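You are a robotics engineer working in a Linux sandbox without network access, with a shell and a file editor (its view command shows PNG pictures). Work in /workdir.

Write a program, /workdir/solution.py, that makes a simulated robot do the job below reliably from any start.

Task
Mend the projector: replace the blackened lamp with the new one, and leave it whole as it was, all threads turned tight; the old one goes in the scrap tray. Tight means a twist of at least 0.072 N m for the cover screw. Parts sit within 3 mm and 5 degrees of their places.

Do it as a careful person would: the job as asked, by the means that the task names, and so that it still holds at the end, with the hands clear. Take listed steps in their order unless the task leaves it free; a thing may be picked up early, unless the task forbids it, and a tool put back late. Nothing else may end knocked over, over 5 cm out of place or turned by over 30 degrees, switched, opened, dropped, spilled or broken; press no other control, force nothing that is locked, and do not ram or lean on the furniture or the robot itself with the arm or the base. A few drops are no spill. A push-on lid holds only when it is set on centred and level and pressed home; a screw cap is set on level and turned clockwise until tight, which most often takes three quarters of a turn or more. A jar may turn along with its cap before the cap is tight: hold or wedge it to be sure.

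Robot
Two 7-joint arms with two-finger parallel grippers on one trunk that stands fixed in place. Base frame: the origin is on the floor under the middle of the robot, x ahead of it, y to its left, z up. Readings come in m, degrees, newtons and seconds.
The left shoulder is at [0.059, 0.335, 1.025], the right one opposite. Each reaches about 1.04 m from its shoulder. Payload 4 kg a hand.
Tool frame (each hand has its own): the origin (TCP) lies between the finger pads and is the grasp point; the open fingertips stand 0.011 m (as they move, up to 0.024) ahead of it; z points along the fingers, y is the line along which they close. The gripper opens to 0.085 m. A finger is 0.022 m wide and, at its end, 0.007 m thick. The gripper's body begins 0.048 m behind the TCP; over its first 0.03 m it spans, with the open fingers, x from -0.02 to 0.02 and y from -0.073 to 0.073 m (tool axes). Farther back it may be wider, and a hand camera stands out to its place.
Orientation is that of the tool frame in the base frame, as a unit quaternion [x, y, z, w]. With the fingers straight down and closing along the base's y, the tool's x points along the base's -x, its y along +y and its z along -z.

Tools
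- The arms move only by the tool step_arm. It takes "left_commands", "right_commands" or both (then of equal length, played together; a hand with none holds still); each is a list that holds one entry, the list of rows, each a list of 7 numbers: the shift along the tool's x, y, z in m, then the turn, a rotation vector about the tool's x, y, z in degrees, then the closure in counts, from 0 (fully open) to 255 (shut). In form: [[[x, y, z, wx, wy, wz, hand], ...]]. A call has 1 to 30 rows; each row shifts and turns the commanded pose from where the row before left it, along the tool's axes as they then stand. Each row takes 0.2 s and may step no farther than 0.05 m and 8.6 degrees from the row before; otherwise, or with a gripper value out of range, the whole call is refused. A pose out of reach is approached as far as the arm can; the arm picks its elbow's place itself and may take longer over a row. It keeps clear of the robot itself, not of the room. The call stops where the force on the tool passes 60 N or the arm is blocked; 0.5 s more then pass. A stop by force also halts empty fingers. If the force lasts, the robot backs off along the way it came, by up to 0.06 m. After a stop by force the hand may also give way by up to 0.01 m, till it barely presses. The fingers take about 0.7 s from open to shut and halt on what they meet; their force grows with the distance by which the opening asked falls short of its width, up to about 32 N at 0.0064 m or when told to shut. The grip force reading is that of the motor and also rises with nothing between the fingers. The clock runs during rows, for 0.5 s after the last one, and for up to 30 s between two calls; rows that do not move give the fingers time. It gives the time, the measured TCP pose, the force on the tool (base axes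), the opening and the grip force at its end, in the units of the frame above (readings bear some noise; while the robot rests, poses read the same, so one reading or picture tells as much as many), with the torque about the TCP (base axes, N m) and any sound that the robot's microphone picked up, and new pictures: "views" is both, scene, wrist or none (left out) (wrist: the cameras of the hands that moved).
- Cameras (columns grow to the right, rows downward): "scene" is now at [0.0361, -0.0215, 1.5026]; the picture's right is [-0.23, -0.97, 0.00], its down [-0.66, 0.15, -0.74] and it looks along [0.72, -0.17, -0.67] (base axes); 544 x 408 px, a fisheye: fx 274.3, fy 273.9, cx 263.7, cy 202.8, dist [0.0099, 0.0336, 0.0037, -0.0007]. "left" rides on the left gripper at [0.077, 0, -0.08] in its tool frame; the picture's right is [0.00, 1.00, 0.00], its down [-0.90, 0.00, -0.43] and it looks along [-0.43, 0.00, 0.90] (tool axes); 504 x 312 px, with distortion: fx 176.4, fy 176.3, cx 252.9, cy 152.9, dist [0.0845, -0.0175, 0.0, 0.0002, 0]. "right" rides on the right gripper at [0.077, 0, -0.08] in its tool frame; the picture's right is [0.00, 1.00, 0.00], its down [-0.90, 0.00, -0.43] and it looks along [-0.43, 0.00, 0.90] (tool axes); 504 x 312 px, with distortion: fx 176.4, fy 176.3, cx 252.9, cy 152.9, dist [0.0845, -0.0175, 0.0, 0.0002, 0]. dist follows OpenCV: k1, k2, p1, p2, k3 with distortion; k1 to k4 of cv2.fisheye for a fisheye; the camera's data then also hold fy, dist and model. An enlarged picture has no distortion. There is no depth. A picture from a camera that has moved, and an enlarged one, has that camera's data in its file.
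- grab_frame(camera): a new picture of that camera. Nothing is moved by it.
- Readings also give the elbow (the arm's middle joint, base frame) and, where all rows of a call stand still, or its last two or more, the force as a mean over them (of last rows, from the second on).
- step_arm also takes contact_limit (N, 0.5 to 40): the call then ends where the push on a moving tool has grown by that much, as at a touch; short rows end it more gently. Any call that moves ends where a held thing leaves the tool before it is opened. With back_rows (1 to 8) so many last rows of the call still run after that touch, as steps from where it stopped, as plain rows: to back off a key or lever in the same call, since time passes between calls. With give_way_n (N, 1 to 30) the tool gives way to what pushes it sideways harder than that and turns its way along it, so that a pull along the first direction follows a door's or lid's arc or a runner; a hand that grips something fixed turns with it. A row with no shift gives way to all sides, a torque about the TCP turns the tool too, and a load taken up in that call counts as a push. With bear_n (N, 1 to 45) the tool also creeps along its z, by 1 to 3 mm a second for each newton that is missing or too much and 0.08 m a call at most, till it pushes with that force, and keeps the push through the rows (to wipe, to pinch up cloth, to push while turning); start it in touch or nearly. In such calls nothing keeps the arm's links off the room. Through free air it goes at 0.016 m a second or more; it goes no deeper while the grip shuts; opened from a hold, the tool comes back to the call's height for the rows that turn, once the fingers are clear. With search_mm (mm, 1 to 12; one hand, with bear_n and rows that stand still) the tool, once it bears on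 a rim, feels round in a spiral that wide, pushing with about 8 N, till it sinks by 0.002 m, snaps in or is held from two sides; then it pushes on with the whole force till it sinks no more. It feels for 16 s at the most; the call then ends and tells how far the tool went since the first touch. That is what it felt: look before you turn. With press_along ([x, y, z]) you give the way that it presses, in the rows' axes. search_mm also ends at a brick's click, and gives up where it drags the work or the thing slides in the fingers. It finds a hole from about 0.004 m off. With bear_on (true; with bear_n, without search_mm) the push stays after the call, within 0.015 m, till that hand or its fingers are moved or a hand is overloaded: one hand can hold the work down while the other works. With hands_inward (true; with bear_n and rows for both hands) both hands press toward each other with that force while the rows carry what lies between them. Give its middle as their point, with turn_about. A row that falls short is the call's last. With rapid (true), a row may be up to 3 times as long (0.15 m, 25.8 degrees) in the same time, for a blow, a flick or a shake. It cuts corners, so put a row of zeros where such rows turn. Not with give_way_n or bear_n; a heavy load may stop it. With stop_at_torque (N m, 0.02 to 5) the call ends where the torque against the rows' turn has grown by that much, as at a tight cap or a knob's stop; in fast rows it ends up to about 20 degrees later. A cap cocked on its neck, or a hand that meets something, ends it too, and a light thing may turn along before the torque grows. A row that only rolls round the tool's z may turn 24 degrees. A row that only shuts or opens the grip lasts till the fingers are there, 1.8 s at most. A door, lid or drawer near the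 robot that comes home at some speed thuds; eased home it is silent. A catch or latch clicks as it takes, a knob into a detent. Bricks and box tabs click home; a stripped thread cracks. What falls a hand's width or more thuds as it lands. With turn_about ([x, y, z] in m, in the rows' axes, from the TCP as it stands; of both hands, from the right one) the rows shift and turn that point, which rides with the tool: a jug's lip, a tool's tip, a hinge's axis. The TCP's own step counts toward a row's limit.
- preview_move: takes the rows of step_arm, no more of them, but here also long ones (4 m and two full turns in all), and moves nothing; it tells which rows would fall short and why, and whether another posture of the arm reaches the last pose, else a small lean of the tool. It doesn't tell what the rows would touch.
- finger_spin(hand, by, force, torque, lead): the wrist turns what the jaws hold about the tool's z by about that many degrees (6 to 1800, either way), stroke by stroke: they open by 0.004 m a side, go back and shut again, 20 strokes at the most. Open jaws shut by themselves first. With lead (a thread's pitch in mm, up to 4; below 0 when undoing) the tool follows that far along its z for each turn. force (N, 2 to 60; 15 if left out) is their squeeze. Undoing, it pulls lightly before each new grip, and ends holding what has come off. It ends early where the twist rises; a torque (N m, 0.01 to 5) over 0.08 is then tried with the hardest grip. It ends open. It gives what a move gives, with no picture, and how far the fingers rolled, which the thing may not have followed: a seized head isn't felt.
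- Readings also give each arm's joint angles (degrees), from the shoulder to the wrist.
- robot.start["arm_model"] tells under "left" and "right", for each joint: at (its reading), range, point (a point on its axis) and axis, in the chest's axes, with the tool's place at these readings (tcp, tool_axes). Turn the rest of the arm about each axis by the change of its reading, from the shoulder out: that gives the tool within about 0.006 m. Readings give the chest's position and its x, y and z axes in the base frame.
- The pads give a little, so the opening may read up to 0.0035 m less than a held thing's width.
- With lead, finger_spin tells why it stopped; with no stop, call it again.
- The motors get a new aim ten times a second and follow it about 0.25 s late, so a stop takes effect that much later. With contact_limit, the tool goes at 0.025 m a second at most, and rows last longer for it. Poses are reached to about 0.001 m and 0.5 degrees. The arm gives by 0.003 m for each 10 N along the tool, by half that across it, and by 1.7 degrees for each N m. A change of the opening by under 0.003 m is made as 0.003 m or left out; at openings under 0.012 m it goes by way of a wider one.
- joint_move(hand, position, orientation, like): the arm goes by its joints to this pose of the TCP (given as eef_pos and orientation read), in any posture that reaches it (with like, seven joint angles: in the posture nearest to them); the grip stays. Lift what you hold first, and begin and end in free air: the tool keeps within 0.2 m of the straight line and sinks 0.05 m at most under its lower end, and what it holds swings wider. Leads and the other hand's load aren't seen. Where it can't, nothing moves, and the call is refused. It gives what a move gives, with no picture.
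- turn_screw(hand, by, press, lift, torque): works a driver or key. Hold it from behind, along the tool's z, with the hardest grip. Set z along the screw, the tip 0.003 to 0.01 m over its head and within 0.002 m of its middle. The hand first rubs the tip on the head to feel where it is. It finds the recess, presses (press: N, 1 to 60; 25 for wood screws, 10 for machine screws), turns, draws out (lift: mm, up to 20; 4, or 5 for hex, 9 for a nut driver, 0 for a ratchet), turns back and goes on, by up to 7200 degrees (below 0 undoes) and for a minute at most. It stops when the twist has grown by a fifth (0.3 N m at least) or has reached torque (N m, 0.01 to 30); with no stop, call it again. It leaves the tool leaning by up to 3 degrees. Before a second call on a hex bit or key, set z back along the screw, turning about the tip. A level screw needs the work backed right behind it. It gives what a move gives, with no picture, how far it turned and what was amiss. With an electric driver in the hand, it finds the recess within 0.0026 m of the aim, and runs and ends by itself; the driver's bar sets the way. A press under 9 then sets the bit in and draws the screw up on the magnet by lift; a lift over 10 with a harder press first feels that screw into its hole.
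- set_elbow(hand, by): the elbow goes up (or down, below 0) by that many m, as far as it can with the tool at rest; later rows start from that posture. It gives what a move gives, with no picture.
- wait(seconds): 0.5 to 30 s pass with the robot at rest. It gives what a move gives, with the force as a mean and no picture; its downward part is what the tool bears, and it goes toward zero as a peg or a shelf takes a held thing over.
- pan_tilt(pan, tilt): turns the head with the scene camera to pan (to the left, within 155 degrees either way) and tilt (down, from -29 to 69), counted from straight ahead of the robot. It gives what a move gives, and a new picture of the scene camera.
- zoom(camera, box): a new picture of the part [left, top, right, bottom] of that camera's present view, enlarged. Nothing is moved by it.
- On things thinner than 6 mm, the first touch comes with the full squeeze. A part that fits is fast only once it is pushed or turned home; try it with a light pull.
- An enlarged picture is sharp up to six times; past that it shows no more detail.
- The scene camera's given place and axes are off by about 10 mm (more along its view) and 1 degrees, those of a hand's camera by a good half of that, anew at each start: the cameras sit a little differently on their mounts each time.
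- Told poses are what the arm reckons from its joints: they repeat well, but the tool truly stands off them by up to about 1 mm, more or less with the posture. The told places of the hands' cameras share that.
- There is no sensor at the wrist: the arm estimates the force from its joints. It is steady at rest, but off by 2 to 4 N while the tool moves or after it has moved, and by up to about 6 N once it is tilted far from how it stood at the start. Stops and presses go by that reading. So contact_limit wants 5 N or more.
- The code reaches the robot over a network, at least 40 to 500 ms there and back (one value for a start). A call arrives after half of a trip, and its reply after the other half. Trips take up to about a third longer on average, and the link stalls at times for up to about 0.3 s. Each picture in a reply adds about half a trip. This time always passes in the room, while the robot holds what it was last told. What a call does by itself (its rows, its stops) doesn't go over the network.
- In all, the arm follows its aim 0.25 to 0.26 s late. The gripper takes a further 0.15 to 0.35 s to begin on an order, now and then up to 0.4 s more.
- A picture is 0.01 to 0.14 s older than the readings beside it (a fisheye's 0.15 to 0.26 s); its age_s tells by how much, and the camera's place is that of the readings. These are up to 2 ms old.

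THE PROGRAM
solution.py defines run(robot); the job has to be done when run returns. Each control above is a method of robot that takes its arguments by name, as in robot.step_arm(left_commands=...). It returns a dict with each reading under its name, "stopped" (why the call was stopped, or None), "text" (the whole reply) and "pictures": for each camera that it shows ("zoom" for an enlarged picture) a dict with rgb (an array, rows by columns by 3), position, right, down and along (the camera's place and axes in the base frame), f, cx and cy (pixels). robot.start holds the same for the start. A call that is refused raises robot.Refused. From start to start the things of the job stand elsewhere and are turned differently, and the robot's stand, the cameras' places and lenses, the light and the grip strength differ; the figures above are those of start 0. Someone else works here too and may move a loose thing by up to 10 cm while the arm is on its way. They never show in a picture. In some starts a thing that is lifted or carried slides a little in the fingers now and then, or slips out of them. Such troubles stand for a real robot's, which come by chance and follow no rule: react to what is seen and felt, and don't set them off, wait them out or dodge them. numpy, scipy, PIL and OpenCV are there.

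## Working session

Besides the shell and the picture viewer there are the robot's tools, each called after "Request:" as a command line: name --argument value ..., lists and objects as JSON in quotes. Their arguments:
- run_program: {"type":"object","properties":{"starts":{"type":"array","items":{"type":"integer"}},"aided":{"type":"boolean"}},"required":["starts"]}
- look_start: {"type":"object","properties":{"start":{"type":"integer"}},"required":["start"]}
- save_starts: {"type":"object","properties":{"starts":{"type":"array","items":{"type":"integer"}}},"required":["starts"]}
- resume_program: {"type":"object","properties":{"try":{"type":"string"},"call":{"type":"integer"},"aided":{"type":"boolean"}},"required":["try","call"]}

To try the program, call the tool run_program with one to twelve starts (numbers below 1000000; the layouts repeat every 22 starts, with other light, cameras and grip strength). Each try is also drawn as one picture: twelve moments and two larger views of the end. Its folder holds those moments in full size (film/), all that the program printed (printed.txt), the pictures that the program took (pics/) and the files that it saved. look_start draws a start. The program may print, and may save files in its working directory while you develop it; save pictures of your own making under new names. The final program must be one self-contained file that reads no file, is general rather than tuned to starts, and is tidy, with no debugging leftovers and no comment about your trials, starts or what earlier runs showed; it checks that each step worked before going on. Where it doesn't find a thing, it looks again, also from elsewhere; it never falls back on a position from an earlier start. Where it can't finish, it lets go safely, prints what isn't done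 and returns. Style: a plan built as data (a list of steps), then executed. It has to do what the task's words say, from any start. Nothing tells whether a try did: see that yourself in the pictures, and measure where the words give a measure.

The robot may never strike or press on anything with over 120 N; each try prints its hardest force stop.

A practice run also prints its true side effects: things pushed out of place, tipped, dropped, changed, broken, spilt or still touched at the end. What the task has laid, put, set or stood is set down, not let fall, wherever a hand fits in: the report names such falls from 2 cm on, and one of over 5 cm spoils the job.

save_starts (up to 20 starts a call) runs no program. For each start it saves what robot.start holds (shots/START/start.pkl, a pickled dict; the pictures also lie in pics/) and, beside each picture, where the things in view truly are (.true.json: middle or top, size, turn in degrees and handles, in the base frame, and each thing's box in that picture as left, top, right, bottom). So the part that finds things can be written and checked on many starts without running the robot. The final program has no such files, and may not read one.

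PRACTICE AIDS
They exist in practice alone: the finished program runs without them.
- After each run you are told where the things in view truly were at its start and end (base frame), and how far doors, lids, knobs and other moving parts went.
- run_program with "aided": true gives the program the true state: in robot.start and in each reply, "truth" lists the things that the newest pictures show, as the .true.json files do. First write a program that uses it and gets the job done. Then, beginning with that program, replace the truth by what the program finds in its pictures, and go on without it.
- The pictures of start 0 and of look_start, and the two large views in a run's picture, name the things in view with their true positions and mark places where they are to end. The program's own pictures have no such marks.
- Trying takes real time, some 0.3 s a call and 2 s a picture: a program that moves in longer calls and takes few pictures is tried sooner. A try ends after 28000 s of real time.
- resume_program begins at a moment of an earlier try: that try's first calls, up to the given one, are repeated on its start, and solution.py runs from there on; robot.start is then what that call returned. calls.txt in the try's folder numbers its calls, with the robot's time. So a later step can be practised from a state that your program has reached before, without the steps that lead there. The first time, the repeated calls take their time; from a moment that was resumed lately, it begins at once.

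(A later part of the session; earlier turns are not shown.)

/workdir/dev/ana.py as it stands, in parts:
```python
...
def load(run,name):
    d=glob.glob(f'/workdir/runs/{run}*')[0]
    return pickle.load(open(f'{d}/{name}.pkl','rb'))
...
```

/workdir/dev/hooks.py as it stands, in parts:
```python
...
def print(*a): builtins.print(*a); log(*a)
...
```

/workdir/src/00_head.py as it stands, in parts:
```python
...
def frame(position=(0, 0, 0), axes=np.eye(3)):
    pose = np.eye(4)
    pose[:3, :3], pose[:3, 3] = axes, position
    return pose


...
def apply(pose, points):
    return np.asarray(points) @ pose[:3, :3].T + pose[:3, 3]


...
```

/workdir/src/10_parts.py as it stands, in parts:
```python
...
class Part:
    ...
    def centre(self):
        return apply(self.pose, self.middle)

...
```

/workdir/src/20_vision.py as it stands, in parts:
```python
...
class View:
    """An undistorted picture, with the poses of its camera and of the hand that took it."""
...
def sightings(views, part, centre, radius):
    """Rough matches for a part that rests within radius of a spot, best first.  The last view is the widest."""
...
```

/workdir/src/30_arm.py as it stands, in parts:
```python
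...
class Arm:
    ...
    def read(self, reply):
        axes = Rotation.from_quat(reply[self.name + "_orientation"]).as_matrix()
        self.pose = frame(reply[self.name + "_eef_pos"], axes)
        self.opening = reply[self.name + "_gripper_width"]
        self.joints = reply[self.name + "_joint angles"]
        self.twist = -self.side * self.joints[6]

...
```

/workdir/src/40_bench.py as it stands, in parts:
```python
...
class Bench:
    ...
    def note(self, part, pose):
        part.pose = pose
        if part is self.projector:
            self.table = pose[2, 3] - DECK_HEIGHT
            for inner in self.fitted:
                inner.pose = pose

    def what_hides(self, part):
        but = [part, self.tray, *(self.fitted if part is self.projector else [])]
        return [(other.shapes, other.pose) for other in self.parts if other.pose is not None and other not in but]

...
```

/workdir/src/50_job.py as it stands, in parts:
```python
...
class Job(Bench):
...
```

View /workdir/pics/m.png

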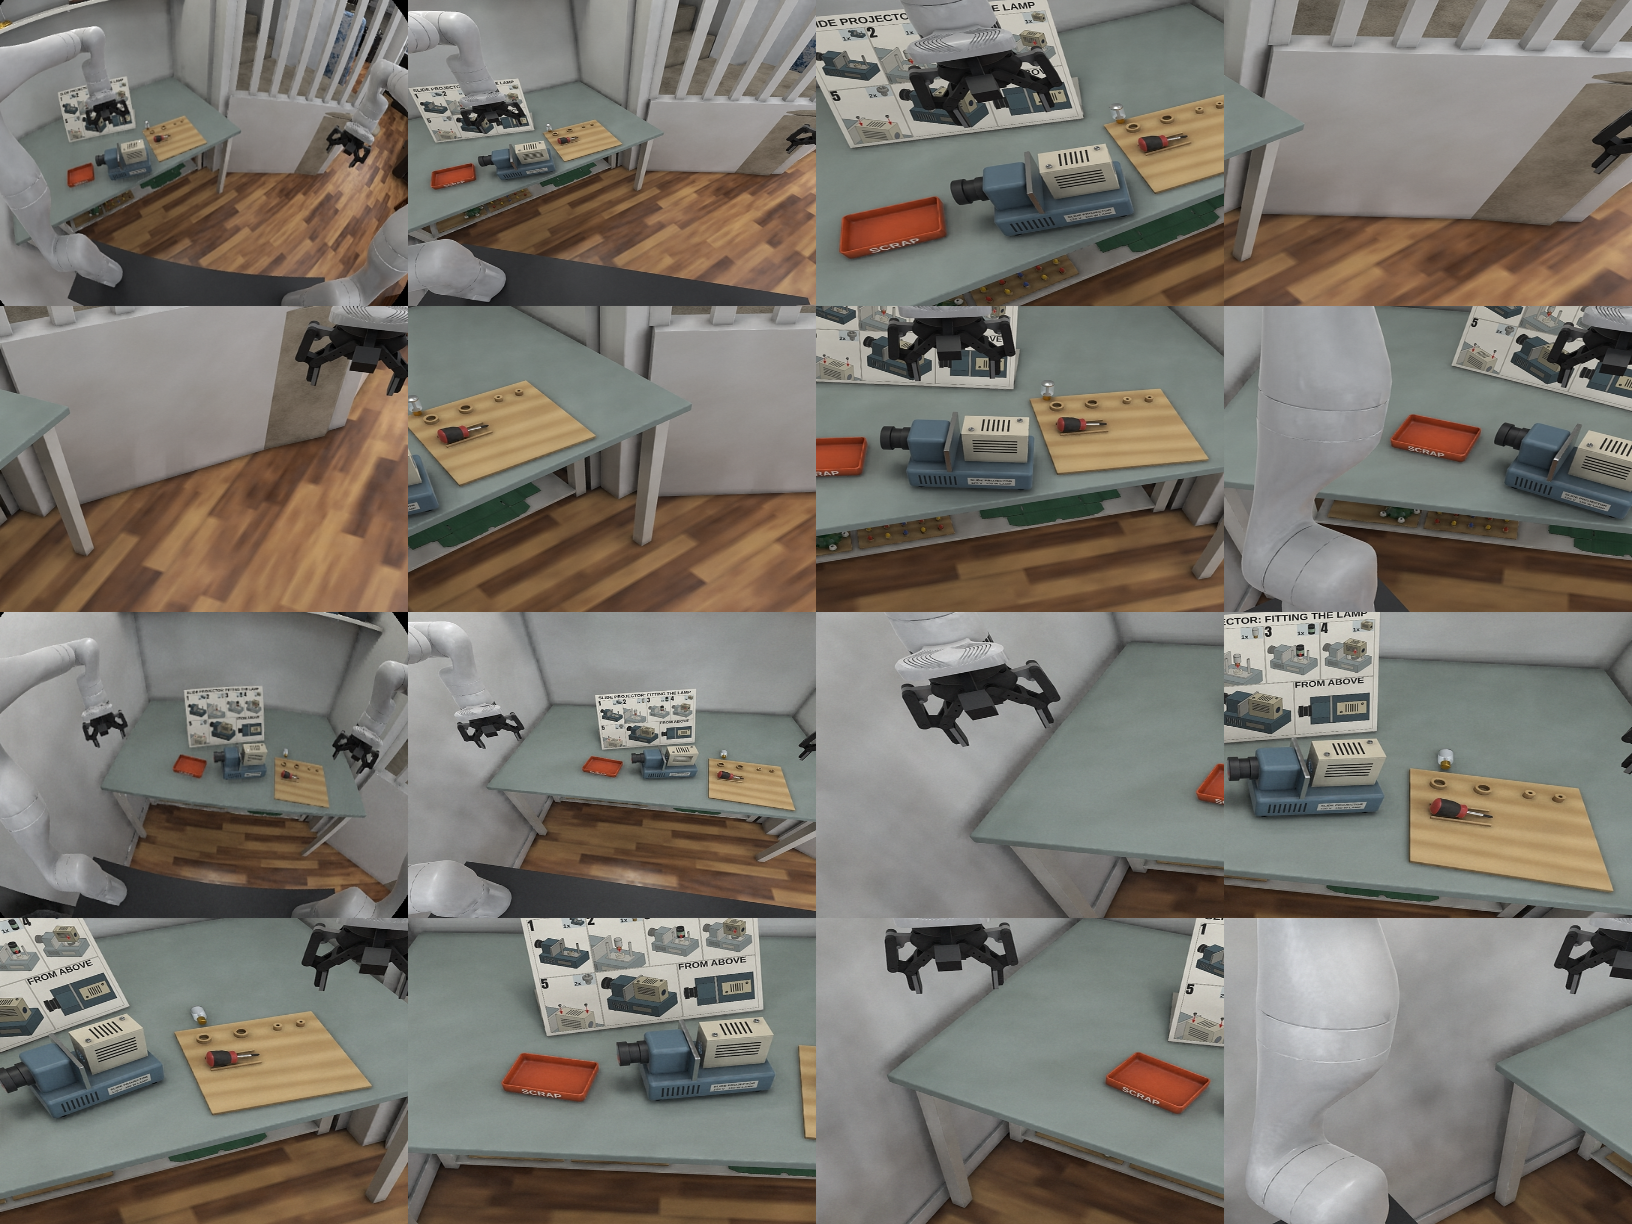

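```bash
cd /workdir && cat > dev/hd2.py <<'E'
exec(open('/workdir/dev/tour.py').read())
def HV(p):
    v=View(p,frame(p['position'],Rotation.from_matrix(np.stack([p['right'],p['down'],p['along']],axis=1)).as_matrix()),np.eye(4)); v.raw=p['rgb']; return v
TN={'projector':('projector',(-.0595,0,.0028)),'new lamp':('lamp',(0,0,.0285)),'scrap tray':('scrap tray',(0,0,.0125)),'screwdriver':('stubby screwdriver',(-.0028,0,.0477))}
for s in sys.argv[1:]:
    d=pickle.load(open(f'/workdir/runs/039_start{s}/head.pkl','rb')); job=Job(Fake); truth=d['truth']
    views=[HV(p) for k,p in d['aim']]+[HV(d['off'][0][1])]
    print('start',s)
    for part in (job.projector,job.leaflet,job.tray,job.driver,job.new_lamp):
        t0=time.time()
        for v in views: v.in_the_way=job.what_hides(part)
        if part is job.projector: r=sightings(views,part,np.array([.65,0,.75]),.7)
        else: r=sightings(views,part,np.array([*job.projector.centre[:2],job.table]),.5)
        o=[]
        for m in r[:3]:
            if part.name in TN and TN[part.name][0] in truth:
                n,c=TN[part.name]; e=(apply(m.pose,c)-truth[n][0]['centre'])*1000
            else: e=apply(m.pose,part.middle)*1000
            o.append('%.2f %s'%(m.score,e.round().astype(int).tolist()))
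        print('  ',part.name,'%.1fs'%(time.time()-t0),' | '.join(o),flush=True)
        if r: job.note(part,r[0].pose)
E
(python3 dev/hd2.py 1 2 3 6 10 13 > /tmp/a.txt &  python3 dev/hd2.py 16 18 19 20 21 22 > /tmp/b.txt; wait); cat /tmp/a.txt /tmp/b.txt
```

```text
start 1
   projector 6.1s 0.78 [-4, 7, -5] | 0.50 [9, -263, 9] | 0.49 [378, 209, 11]
   leaflet 0.8s 0.95 [802, 741, 871] | 0.55 [943, 816, 865] | 0.55 [1228, 652, 876]
   scrap tray 1.7s 0.98 [-5, 6, -7] | 0.65 [-15, 17, -6] | 0.53 [432, -385, -4]
   screwdriver 3.7s 0.89 [-9, 7, -6] | 0.73 [-32, 40, -5] | 0.67 [-21, 42, -5]
   new lamp 3.3s 0.77 [12, 15, -27] | 0.74 [-3, 9, -9] | 0.62 [119, -176, -27]
start 2
   projector 6.4s 0.71 [-5, 8, 1] | 0.63 [4, 12, -4] | 0.48 [312, 594, 12]
   leaflet 1.1s 0.99 [940, 173, 867] | 0.82 [414, -13, 878] | 0.80 [413, -30, 879]
   scrap tray 1.8s 0.97 [-7, 14, 0] | 0.54 [44, -592, 2] | 0.45 [-17, -54, 1]
   screwdriver 3.9s 0.86 [663, -97, 761] | 0.83 [658, -97, 762] | 0.71 [666, -58, 761]
   new lamp 3.3s 0.86 [0, 11, 3] | 0.65 [-106, 205, 3] | 0.55 [-191, 12, 3]
start 3
   projector 6.4s 0.70 [9, -7, 21] | 0.57 [441, -184, 9] | 0.54 [4, -4, 14]
   leaflet 1.0s 0.99 [1016, -1, 901] | 0.61 [402, -42, 896] | 0.59 [401, -29, 896]
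   scrap tray 1.7s 0.99 [19, -5, 20] | 0.64 [35, -5, 21]
   screwdriver 3.8s 0.89 [7, -13, 21] | 0.75 [17, 26, 21] | 0.69 [109, 6, 21]
   new lamp 3.3s 0.79 [33, -21, -1] | 0.61 [15, -17, 18] | 0.57 [-111, 29, -1]
start 6
   projector 6.5s 0.71 [-10, -2, 0] | 0.70 [-19, -3, 8] | 0.53 [320, -199, 9]
   leaflet 1.0s 0.98 [936, 78, 876] | 0.60 [410, -171, 875] | 0.58 [408, -77, 875]
   scrap tray 1.5s 0.98 [-6, -4, -2] | 0.53 [-25, -41, -1] | 0.47 [-17, -30, 0]
   screwdriver 3.3s 0.88 [669, -103, 760] | 0.66 [827, 249, 761] | 0.62 [640, 176, 761]
   new lamp 2.9s 0.74 [-9, 2, -4] | 0.54 [-66, -63, -22] | 0.52 [0, 2, -22]
start 10
   projector 6.0s 0.75 [-20, 8, 11] | 0.66 [-23, 1, 3] | 0.49 [-55, -11, 8]
   leaflet 0.8s 0.87 [741, 743, 884] | 0.54 [1187, 641, 891] | 0.50 [484, 193, 888]
   scrap tray 1.5s 0.95 [-28, -17, 11] | 0.53 [270, -295, 12] | 0.50 [371, -347, 12]
   screwdriver 3.4s 0.91 [-40, -4, 11] | 0.91 [-26, 8, 11] | 0.74 [-56, 35, 11]
   new lamp 3.1s 0.81 [-44, -9, 13] | 0.59 [-691, -220, 32] | 0.44 [-217, -210, 13]
start 13
   projector 6.3s 0.74 [17, 13, 13] | 0.72 [8, 9, 15] | 0.50 [0, 68, 11]
   leaflet 1.0s 0.99 [972, 190, 892] | 0.72 [209, -50, 884] | 0.63 [429, 15, 889]
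   scrap tray 1.6s 0.99 [19, 24, 11] | 0.58 [-111, -607, 13] | 0.38 [-6, -604, 13]
   screwdriver 3.5s 0.88 [672, -89, 773] | 0.52 [768, -126, 774] | 0.51 [901, 714, 774]
   new lamp 3.0s 0.79 [19, 2, 9] | 0.68 [35, 2, -9] | 0.59 [72, -62, -9]
start 16
   projector 6.1s 0.62 [4, 1, 0] | 0.56 [-6, -11, 7] | 0.50 [-241, -453, 9]
   leaflet 0.8s 0.89 [821, 668, 876] | 0.71 [455, 253, 875] | 0.65 [382, 329, 876]
   scrap tray 1.6s 0.74 [4, 1, -1] | 0.68 [21, -10, -1] | 0.54 [376, -318, 0]
   screwdriver 3.4s 0.90 [5, -2, -1] | 0.73 [-20, 31, -1] | 0.72 [-24, 29, -1]
   new lamp 3.1s 0.70 [10, 1, -4] | 0.68 [17, 5, -23] | 0.57 [286, -53, -22]
start 18
   projector 6.3s 0.66 [-15, 4, 6] | 0.59 [484, -12, 10] | 0.47 [310, 442, 8]
   leaflet 1.1s 0.99 [964, 243, 873] | 0.76 [403, -32, 882] | 0.75 [403, 3, 882]
   scrap tray 1.8s 0.98 [-13, 6, 4] | 0.59 [-73, -632, 6] | 0.53 [44, -604, 7]
   screwdriver 4.0s 0.87 [661, -101, 766] | 0.67 [661, -61, 766] | 0.66 [667, -62, 766]
   new lamp 3.4s 0.88 [-12, 9, 8] | 0.65 [-30, 8, 26] | 0.50 [-294, -29, 8]
start 19
   projector 6.4s 0.67 [-11, 1, 0] | 0.59 [-21, 0, 7] | 0.55 [-212, -288, 7]
   leaflet 1.0s 0.99 [947, 77, 870] | 0.70 [405, -49, 875] | 0.63 [193, -122, 870]
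   scrap tray 1.7s 0.99 [-8, -1, -3] | 0.64 [-9, 15, -1] | 0.60 [-41, 1, 0]
   screwdriver 3.9s 0.92 [-10, 6, -1] | 0.73 [-4, 45, -1] | 0.65 [-124, 274, -1]
   new lamp 3.4s 0.67 [-2, 4, -15] | 0.63 [-14, 7, 4] | 0.51 [-659, 191, 4]
start 20
   projector 6.6s 0.84 [-9, -5, 10] | 0.57 [369, -58, 10] | 0.46 [-303, -168, 11]
   leaflet 1.0s 0.99 [930, 19, 888] | 0.61 [409, -142, 886] | 0.59 [405, -18, 885]
   scrap tray 1.5s 0.98 [-15, -6, 8] | 0.63 [-14, 11, 9] | 0.61 [-79, -627, 10]
   screwdriver 3.4s 0.92 [-14, 3, 9] | 0.55 [-32, -37, 9] | 0.48 [-265, -67, 9]
   new lamp 2.9s 0.91 [-18, 4, 10] | 0.65 [-181, 65, 11] | 0.64 [-664, 311, 29]
start 21
   projector 6.0s 0.76 [-11, 6, 1] | 0.62 [324, -179, 10] | 0.48 [272, 5, 10]
   leaflet 0.9s 0.98 [943, 86, 874] | 0.72 [189, -69, 869] | 0.69 [403, -66, 877]
   scrap tray 1.5s 0.99 [-11, 4, -1] | 0.51 [39, -596, 2] | 0.37 [29, -485, 1]
   screwdriver 3.2s 0.88 [654, -86, 761] | 0.85 [658, -85, 761] | 0.65 [642, 181, 762]
   new lamp 2.9s 0.78 [-5, 8, -3] | 0.59 [-538, 87, -21] | 0.56 [-70, 48, -21]
start 22
   projector 6.3s 0.73 [-7, -12, 0] | 0.53 [385, -216, 10] | 0.46 [-253, -315, 13]
   leaflet 1.0s 1.00 [942, -26, 870] | 0.55 [413, -78, 876] | 0.51 [414, 97, 874]
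   scrap tray 1.7s 0.99 [2, -10, -2] | 0.62 [18, -4, 0] | 0.48 [21, -588, 1]
   screwdriver 3.6s 0.92 [-13, -10, -1] | 0.68 [212, 314, -1] | 0.68 [-14, 30, -1]
   new lamp 3.1s 0.83 [7, -14, -23] | 0.70 [-9, -11, -4] | 0.64 [-615, 159, -4]
```

```bash
cd /workdir && grep -h " grip " runs/035_*/log.txt runs/034_*/log.txt | cut -c1-200 | sed -E 's/  +/ /g' | head -90; grep -h "taken blackened" -B3 runs/035_*/log.txt | cut -c1-220 | head -20
```

```text
 92 c77 grip screwdriver v037 sc 0.84 moved [-0. -2.2 0.5] turn [-0.2 -0.9 -1.9] w 0.0353 new err [ 0.7 -1.2 1.2] yaw -56.9/136.0 tilt 1.9/83
 118 c95 grip screwdriver v039 sc 0.85 moved [ 0.7 0.5 -1.9] turn [-0.1 1.9 0.5] w 0.0349 new err [ 1.1 -2. 0.4] yaw -57.2/119.0 tilt 2.1/81
 144 c109 grip screwdriver v040 sc 0.91 moved [ 0.7 0.5 -1.4] turn [0. 0.2 0.3] w 0.0344 new err [-0.1 -0.6 -0.7] yaw 142.9/-37.0 tilt 83.8/10
 451 c256 grip cover v050 sc 0.93 moved [-0.6 0.1 0.4] turn [-0. -0.1 0. ] w 0.054 new err [ 0.5 -1.1 -1.6] yaw 14.3/14.0 tilt 0.2/0
 504 c284 grip heat shield v054 sc 0.81 moved [-14.7 0. -10.6] turn [ -0.2 -21.9 0.2] w 0.0389 new err [-4. -0.6 5.3] yaw -16.4/-16.0 tilt 21.7/0
 557 c319 grip blackened lamp v061 sc 0.79 moved [-1.6 -0.3 1.5] turn [ 0.4 -0.6 1.2] w 0.0248 new err [ 0. -0.3 -1.4] yaw -42.0/-41.0 tilt 0.9/0
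 88 c57 grip new lamp v020 sc 0.89 moved [ 0.5 0.3 -1.6] turn [-0.2 0. -0.8] w 0.0248 new err [ 0.2 0.4 -0.2] yaw 0.9/70.0 tilt 0.5/0
 164 c102 grip screwdriver v028 sc 0.88 moved [0.1 1.2 1.9] turn [0. 0.5 1.6] w 0.036 new err [ 1.7 -0.2 1.3] yaw -0.7/176.0 tilt 1.2/84
 194 c119 grip screwdriver v030 sc 0.86 moved [ 0. -0.6 -0.8] turn [-0.2 0.8 -0.5] w 0.0355 new err [1.3 0.5 0.6] yaw 0.1/-166.0 tilt 1.2/84
 216 c130 grip screwdriver v031 sc 0.88 moved [ 0.9 -0.3 -2.7] turn [-0.5 1. -0.4] w 0.0355 new err [0.1 0.5 0.5] yaw 90.3/-89.0 tilt 84.7/1
 189 c164 grip screwdriver v071 sc 0.87 moved [-0.1 0.1 0.2] turn [-0. 0.4 -0.2] w 0.0355 new err [ 0.5 -0.3 -0.5] yaw -43.4/145.0 tilt 0.4/84
 214 c182 grip screwdriver v073 sc 0.88 moved [-0. -0.1 -0.4] turn [ 0.1 0.6 -0.1] w 0.0355 new err [ 0.8 -0.9 -0.4] yaw -44.2/143.0 tilt 0.6/84
 237 c193 grip screwdriver v074 sc 0.85 moved [ 0.4 -0.1 -0.6] turn [-0.2 0. -0.1] w 0.0355 new err [-0.1 0.6 -1.8] yaw 132.2/-47.0 tilt 83.7/1
 305 c239 grip screwdriver v082 sc 0.83 moved [ 0.1 0.6 -0.3] turn [-0.2 0.5 0.4] w 0.0355 new err [ 0.3 0.8 -1.8] yaw 132.1/-47.0 tilt 84.3/0
 95 c68 grip screwdriver v028 sc 0.90 moved [-0.2 0.5 1.1] turn [ 0.1 -0. 1.2] w 0.0356 new err [0.2 1.8 0.4] yaw 55.7/-128.0 tilt 1.3/84
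 124 c85 grip screwdriver v030 sc 0.89 moved [-0. -0.2 0.2] turn [ 0.1 0.2 -0.2] w 0.0356 new err [0.3 1.5 0.5] yaw 55.0/-115.0 tilt 0.2/84
 152 c99 grip screwdriver v031 sc 0.87 moved [ 0.6 -0.3 -1.2] turn [ 0.1 0. -0.2] w 0.0356 new err [ 0.1 1.6 -1.2] yaw 89.7/-90.0 tilt 83.3/1
 517 c256 grip cover v041 sc 0.97 moved [-0.3 0. 6.2] turn [-0. -0.2 -0. ] w 0.054 new err [ 0.3 -0.6 -0.4] yaw -111.4/-111.0 tilt 0.5/1
 584 c290 grip heat shield v045 sc 0.71 moved [-0.3 -0.1 -0.6] turn [ 0. -0.6 -0.4] w 0.0389 new err [-0. 0.3 -0.2] yaw -111.4/-112.0 tilt 0.4/0
 645 c321 grip blackened lamp v049 sc 0.72 moved [-0.8 0.1 0.2] turn [ 0.3 -0.4 -0.2] w 0.0249 new err [-0.3 -0.6 -0.3] yaw 88.0/78.0 tilt 0.6/0
 708 c352 grip new lamp v053 sc 0.75 moved [-11.3 0.7 7.9] turn [ -0.4 -15.1 -0.7] w 0.0249 new err [ -0.2 1.9 -11.9] yaw -95.2/-96.0 tilt 15.4/0
 97 c76 grip screwdriver v035 sc 0.87 moved [-0.3 0.7 1.4] turn [-0.2 -0.1 0.8] w 0.0356 new err [-0.3 -1.5 0.8] yaw -88.5/90.0 tilt 0.9/84
 123 c93 grip screwdriver v037 sc 0.87 moved [ 0.4 -0.2 -0.9] turn [-0.2 0.5 -0.1] w 0.0356 new err [-0.3 -1.1 1. ] yaw -88.3/96.0 tilt 0.8/83
 152 c107 grip screwdriver v038 sc 0.87 moved [ 0.3 -0.2 -0.5] turn [-0.3 -0.1 -0.3] w 0.0356 new err [-0.5 0.5 -0.8] yaw 90.9/-89.0 tilt 83.2/1
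 475 c260 grip cover v048 sc 0.96 moved [-0.2 -0.2 5.6] turn [ 0.2 -0.2 -0. ] w 0.054 new err [-0. 0.7 -0.6] yaw -77.0/-77.0 tilt 0.1/0
 536 c296 grip heat shield v052 sc 0.71 moved [-0.3 0. -0.1] turn [ 0. -0.5 0.1] w 0.0388 new err [-0. -0.6 -0.4] yaw -77.0/-77.0 tilt 0.6/0
 585 c325 grip blackened lamp v056 sc 0.66 moved [-1.5 0.3 1. ] turn [-0.3 -0.3 0. ] w 0.0248 new err [-0.6 -1.4 -1.5] yaw 57.6/57.0 tilt 0.5/0
 100 c69 grip screwdriver v029 sc 0.84 moved [ 0.5 -0.5 0.4] turn [0.1 0. 0.3] w 0.0355 new err [ 0.1 -0.1 1.6] yaw -1.5/-177.0 tilt 0.5/84
 132 c86 grip screwdriver v031 sc 0.85 moved [ 0.6 0.1 -1.9] turn [0.2 1.9 0.1] w 0.0355 new err [ 0.3 -1. 0.9] yaw -1.4/-176.0 tilt 1.9/82
 160 c100 grip screwdriver v032 sc 0.89 moved [ 0.5 0.1 -1.7] turn [-0.1 0.8 0.1] w 0.0355 new err [-0.4 0.9 -0.3] yaw 83.6/-96.0 tilt 84.2/1
 559 c265 grip cover v043 sc 0.97 moved [ 0.1 -0.1 0.6] turn [-0.1 -0.2 0. ] w 0.0541 new err [-0.8 0.5 -0.4] yaw -78.4/-78.0 tilt 0.2/0
 630 c301 grip heat shield v047 sc 0.80 moved [ 0.3 -0.1 -0.5] turn [-0. -0.5 0.8] w 0.0388 new err [-0.6 -0.4 -0.1] yaw -79.2/-79.0 tilt 0.8/0
 685 c330 grip blackened lamp v051 sc 0.84 moved [-9.4 -0.1 -4.4] turn [ 0.1 -12.1 0.2] w 0.0248 new err [-4.5 -2.7 -1. ] yaw 5.6/5.0 tilt 12.1/0
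 77 c59 grip new lamp v020 sc 0.85 moved [-0.9 -0.1 1. ] turn [-0.1 0.2 -0.3] w 0.0249 new err [-1.7 0.1 -0.8] yaw 0.3/23.0 tilt 0.3/0
 143 c103 grip screwdriver v028 sc 0.79 moved [ 0.3 0.3 -0.1] turn [-0.3 0.8 0.6] w 0.0356 new err [0.9 0.5 1.3] yaw -21.9/160.0 tilt 1.0/83
 171 c121 grip screwdriver v030 sc 0.84 moved [-0.1 0. 0.1] turn [-0.4 0.1 -0. ] w 0.0356 new err [0.4 0.5 1.3] yaw -21.2/169.0 tilt 0.3/84
 196 c135 grip screwdriver v031 sc 0.85 moved [ 0.4 -0.1 -1.3] turn [-0.4 0.9 -0.3] w 0.0356 new err [-0.8 0.9 -0.1] yaw 92.9/-86.0 tilt 84.2/1
 88 c70 grip screwdriver v029 sc 0.85 moved [-0.5 -0.2 1.9] turn [-0.2 -0.1 -0.4] w 0.0344 new err [ 2. -0.1 1.5] yaw 50.0/-131.0 tilt 0.2/84
 112 c87 grip screwdriver v031 sc 0.86 moved [ 0.5 0.1 -1.4] turn [-0.2 0.8 -0. ] w 0.0344 new err [ 0.5 -0.7 0.1] yaw 51.5/-130.0 tilt 0.8/83
 135 c101 grip screwdriver v032 sc 0.87 moved [-0. -0.1 0.1] turn [-0.1 -0.1 -0.1] w 0.0344 new err [0.2 1. 0.7] yaw 87.3/-93.0 tilt 83.3/9
 219 c154 grip screwdriver v046 sc 0.93 moved [-8.8 0.7 15.1] turn [ -0. -11.7 0.2] w 0.034 new err [1.6 0. 1.5] yaw 49.3/58.0 tilt 11.8/95
 244 c171 grip screwdriver v048 sc 0.94 moved [-4.5 -0.1 3.8] turn [ 0.1 -3.8 -0.2] w 0.034 new err [2.7 1.1 1.8] yaw 49.2/-139.0 tilt 3.9/87
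 77 c57 grip new lamp v021 sc 0.78 moved [-0.2 0.2 1.2] turn [0.1 1.1 0.4] w 0.0248 new err [ 0.2 -1.4 -0.8] yaw -0.5/56.0 tilt 1.0/1
 140 c100 grip screwdriver v029 sc 0.89 moved [-0.1 1.1 1.3] turn [-0.2 0.4 0.7] w 0.0356 new err [ 1.7 0.3 -0.1] yaw 51.2/-126.0 tilt 0.7/84
 165 c117 grip screwdriver v031 sc 0.92 moved [-0.1 -0. -0. ] turn [-0.2 0.1 -0. ] w 0.0356 new err [2. 0.4 0.5] yaw 51.5/-122.0 tilt 0.3/84
 188 c131 grip screwdriver v032 sc 0.85 moved [ 1.1 0.2 -2.6] turn [-0.3 1. -0. ] w 0.0356 new err [ 1.3 0.3 -0.4] yaw 92.2/-87.0 tilt 84.4/1
 520 c285 grip cover v042 sc 0.59 moved [4.7 0.6 7.5] turn [-0.8 18.3 -1.6] w 0.054 new err [-3.6 -6.2 7.4] yaw -115.9/-117.0 tilt 18.4/0
 551 c301 grip cover v044 sc 0.60 moved [-0.6 -0.4 0.8] turn [-1.1 -0.4 -1.9] w 0.054 new err [-1.1 -5.7 9.3] yaw -84.2/-88.0 tilt 0.4/18
 97 c78 grip screwdriver origin moved [-0.9 -0.6 1.8] turn [ 0.1 -0.4 -0.1] w 0.036 new err [ 2.7 -1.9 0.9] yaw -5.3/161.0 tilt 1.0/84 old err [ 1. -1.3 0.7] yaw -5.3/161.0 tilt 0.6/84
 126 c95 grip screwdriver origin moved [ 0.4 0.1 -0.7] turn [0. 0.4 0.1] w 0.036 new err [ 2.2 -0.8 1.5] yaw -5.3/160.0 tilt 0.1/83 old err [ 2.6 -0.9 1.5] yaw -5.2/160.0 tilt 0.4/83
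 152 c109 grip screwdriver origin moved [ 0.8 0.5 -1.9] turn [-0.1 0.6 0.2] w 0.036 new err [ 0.7 1.3 -0.8] yaw 95.6/-86.0 tilt 84.1/1 old err [ 1. 1.6 -2.4] yaw 95.8/-86.0 tilt 83.5/1
 220 c153 grip screwdriver origin moved [-0.5 -0.3 1. ] turn [0. 0.1 0. ] w 0.0356 new err [ 0.5 -1.1 0.3] yaw -5.3/158.0 tilt 0.1/83 old err [-0.7 -0.6 0.2] yaw -5.3/158.0 tilt 0.1/83
 249 c170 grip screwdriver origin moved [-0.5 0.1 0.9] turn [-0. -0.4 0.1] w 0.0351 new err [ 0.6 -1.2 1.1] yaw -5.8/156.0 tilt 0.3/84 old err [-0.1 -1.1 1.1] yaw -5.7/156.0 tilt 0.4/84
 273 c183 grip screwdriver origin moved [ 0. 0.2 -0.2] turn [-0.1 -1.4 0.1] w 0.0351 new err [ 0.4 1.4 -0.3] yaw 97.4/-84.0 tilt 82.1/4 old err [ 0.5 1.6 -1.6] yaw 97.6/-84.0 tilt 83.4/4
 341 c227 grip screwdriver origin moved [-0.6 -0.1 1.1] turn [0.3 0. 0.1] w 0.0351 new err [1. 0.3 1.3] yaw -5.3/167.0 tilt 0.0/83 old err [-0.3 0.5 1.2] yaw -5.1/167.0 tilt 0.1/83
 371 c244 grip screwdriver origin moved [ 0.3 -0.6 -0.9] turn [ 0.2 0.7 -0.4] w 0.0351 new err [ 1.2 -0.7 0.7] yaw -5.4/172.0 tilt 1.0/83 old err [ 1.6 -0.4 0.6] yaw -5.4/172.0 tilt 0.2/83
 393 c255 grip screwdriver origin moved [ 0.1 -0.2 -0.2] turn [ 0. -0.7 -0.2] w 0.0349 new err [ 0. 0.9 -0.9] yaw 100.1/-81.0 tilt 82.9/5 old err [-0. 1.1 -1.7] yaw 99.9/-81.0 tilt 83.6/5
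 459 c297 grip screwdriver origin moved [-0.2 0. 0.5] turn [-0. 0.7 0.1] w 0.0356 new err [1.3 1.4 0.9] yaw -5.0/-174.0 tilt 0.3/84 old err [0.3 1.5 0.8] yaw -5.0/-174.0 tilt 0.4/84
 486 c311 grip screwdriver origin moved [ 0.1 0.1 -0.2] turn [ 0. -0.9 0. ] w 0.0356 new err [-0.6 1.4 -0.2] yaw 98.2/-80.0 tilt 82.7/1 old err [-0.5 1.6 -1.2] yaw 98.3/-80.0 tilt 83.6/1
 827 c458 grip cover origin moved [-0. -0.1 0. ] turn [ 0. -0. 0.] w 0.054 new err [0.7 0.3 1.5] yaw -82.6/-83.0 tilt 0.3/0 old err [0.7 0.3 1.5] yaw -82.6/-83.0 tilt 0.3/0
 891 c494 grip heat shield origin moved [-0.1 0. 0.1] turn [-0. -0. 0.] w 0.0388 new err [ 0.2 -0.7 1.6] yaw -82.9/-83.0 tilt 0.2/0 old err [ 0.3 -0.8 1.7] yaw -82.9/-83.0 tilt 0.2/0
 943 c526 grip blackened lamp origin moved [ 1.2 -0.2 -0.2] turn [0.2 1.1 0. ] w 0.0248 new err [ 1.1 -0.6 1.4] yaw -71.8/-72.0 tilt 1.1/0 old err [ 0.5 -0.4 1.1] yaw -71.8/-72.0 tilt 0.0/0
 1015 c571 grip new lamp origin moved [ 0.1 -0.1 -0.1] turn [ 0.2 -0. 0. ] w 0.0248 new err [-0.7 1. -2.3] yaw -67.7/100.0 tilt 0.2/0 old err [-0.7 1.1 -2.4] yaw -67.7/100.0 tilt 0.1/0
 1073 c605 grip heat shield origin moved [-2.3 0.1 -0.1] turn [-0.1 -2.3 -0. ] w 0.0388 new err [-0.5 -0. 0.6] yaw -82.4/-83.0 tilt 2.3/0 old err [-0.3 -0.9 0.7] yaw -82.4/-83.0 tilt 0.2/0
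 1128 c638 grip cover origin moved [ 0.1 0.1 -0. ] turn [-0. 0. -0.] w 0.054 new err [-0.1 0. 0. ] yaw -82.5/-82.0 tilt 0.2/0 old err [-0. 0.1 0. ] yaw -82.5/-82.0 tilt 0.2/0
 1612 c867 grip screwdriver origin moved [-0.2 0. 0.3] turn [-0. 0.1 0.1] w 0.0356 new err [-0.7 1.6 -0.7] yaw 71.8/-102.0 tilt 0.3/83 old err [-0.9 1.2 -0.8] yaw 71.9/-102.0 tilt 0.3/83
 1640 c884 grip screwdriver origin moved [-0.4 -0.2 0.9] turn [ 0.1 -1.1 -0.1] w 0.0356 new err [-0.5 0.7 -0.2] yaw 100.7/-71.0 tilt 0.8/84 old err [-0.5 0.6 -0.1] yaw 100.8/-71.0 tilt 0.3/84
 1666 c898 grip screwdriver origin moved [ 0.4 0.3 -1.2] turn [-0.1 0.6 0.1] w 0.0356 new err [-0.7 1.7 -0.2] yaw 98.9/-80.0 tilt 84.0/1 old err [-0.5 1.7 -1. ] yaw 99.1/-80.0 tilt 83.5/1
 91 c61 grip new lamp origin moved [-0.1 0.1 0.1] turn [-0.1 -0.1 0. ] w 0.0248 new err [-0.3 0.5 -2.1] yaw 0.0/70.0 tilt 0.2/0 old err [-0.2 0.5 -2. ] yaw 0.1/70.0 tilt 0.1/0
 169 c107 grip screwdriver origin moved [-0.5 -0.1 1. ] turn [ 0.1 -0.1 -0.1] w 0.0355 new err [ 1. -0.1 1.2] yaw 0.6/178.0 tilt 0.2/84 old err [-0. -0.1 1. ] yaw 0.7/178.0 tilt 0.1/84
 197 c123 grip screwdriver origin moved [ 0.3 -0.3 -0.9] turn [ 0.1 0.8 -0.2] w 0.0355 new err [ 1.4 -0.5 0.9] yaw -0.6/179.0 tilt 1.3/83 old err [ 1.6 -0.4 1. ] yaw -0.6/179.0 tilt 0.5/83
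 224 c137 grip screwdriver origin moved [ 0.3 -0. -0.7] turn [-0. -0.4 0. ] w 0.0355 new err [-0.6 0.8 1.2] yaw 90.1/-90.0 tilt 83.0/1 old err [-0.6 1. 0.1] yaw 90.1/-90.0 tilt 83.4/1
 308 c185 grip screwdriver origin moved [-0.2 -0.1 0.4] turn [ 0. 0.4 -0.1] w 0.0355 new err [1.1 0.1 2. ] yaw -0.3/176.0 tilt 0.5/84 old err [0.3 0.2 2. ] yaw -0.3/176.0 tilt 0.4/84
 334 c199 grip screwdriver origin moved [ 0.1 -0.1 -0.2] turn [ 0. -0.7 -0.1] w 0.0355 new err [ 0.9 0.8 -0.1] yaw 89.2/-92.0 tilt 82.7/1 old err [ 0.8 0.9 -0.8] yaw 89.1/-92.0 tilt 83.4/1
 412 c242 grip screwdriver origin moved [-0.4 -0.1 0.7] turn [ 0.1 0.4 -0.1] w 0.0355 new err [ 1. -0.2 0.1] yaw 0.8/-176.0 tilt 0.4/84 old err [-0.1 -0.2 -0.1] yaw 0.8/-176.0 tilt 0.1/84
 439 c256 grip screwdriver origin moved [ 0.5 -0. -0.8] turn [-0. -0.5 0. ] w 0.0355 new err [-0.5 -0.1 0.5] yaw 87.7/-92.0 tilt 83.2/0 old err [-0.5 0.3 -0.8] yaw 87.7/-92.0 tilt 83.7/0
 520 c301 grip screwdriver origin moved [-0.7 0. 1.4] turn [-0. -0.1 -0. ] w 0.0355 new err [1.1 0.1 1. ] yaw 0.7/-174.0 tilt 0.5/84 old err [-0.3 0.1 0.7] yaw 0.7/-174.0 tilt 0.4/84
 548 c316 grip screwdriver origin moved [ 0.8 -0.1 -1.5] turn [ 0. -0. -0.] w 0.0355 new err [-0.1 0.9 0.9] yaw 88.0/-91.0 tilt 83.5/1 old err [-0.1 1.4 -0.8] yaw 87.9/-91.0 tilt 83.5/1
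  531 c302 STEP put the blackened lamp in the scrap tray real 618
  531 c302   grasp blackened lamp cost 1.1 left [0.5645 0.3849 0.8535] tilt 0 posture [  0.526  38.126  52.154 -50.92 ]
  537 c306   examine left projector v059 score 0.72 [0.5649 0.3845 0.807 ] d 0.24 err [-0.1 -1.3 -0.2] yaw -45.1/-45.0 tilt 0.0/0
  551 c314   taken blackened lamp w 0.0248 g 31.8 j [1.7, 31.9, 12.7, 83.4, -7.1, 65.4, 57.1]
--
  608 c302 STEP put the blackened lamp in the scrap tray real 670
  608 c302   grasp blackened lamp cost 1.1 left [ 0.5757 -0.0256  0.8539] tilt 0 posture [  0.645  53.207  68.822 -76.022]
  619 c307   examine left projector v047 score 0.75 [ 0.5765 -0.0253  0.8072] d 0.24 err [0.2 0.1 0. ] yaw -111.4/-112.0 tilt 0.0/0
  635 c316   taken blackened lamp w 0.0249 g 38.6 j [44.0, 49.8, 24.7, 51.2, -18.6, 82.3, 86.6]
--
  557 c308 STEP put the blackened lamp in the scrap tray real 601
  557 c308   grasp blackened lamp cost 1.1 left [0.6102 0.0917 0.8543] tilt 0 posture [  0.618  49.289  64.444 -52.554]
  565 c312   examine left projector v054 score 0.75 [0.6101 0.0911 0.8069] d 0.23 err [-0.3 -0.2 -0.3] yaw -75.9/-76.0 tilt 0.0/0
  578 c320   taken blackened lamp w 0.0248 g 30.1 j [34.4, 45.5, 24.9, 60.3, -18.1, 77.7, 63.6]
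--
  654 c313 STEP put the blackened lamp in the scrap tray real 699
  654 c313   grasp blackened lamp cost 5.1 right [ 0.7021 -0.1161  0.8531] tilt 20 posture [  0.655  56.566  65.238 -83.61 ]
  664 c317   examine right projector v049 score 0.75 [ 0.7044 -0.1184  0.8059] d 0.24 err [-1.2 -0.3 -1.3] yaw -77.7/-78.0 tilt 0.0/0
  679 c325   taken blackened lamp w 0.0248 g 26.9 j [16.3, 55.7, -32.3, 47.0, 46.6, 82.4, -90.0]
```

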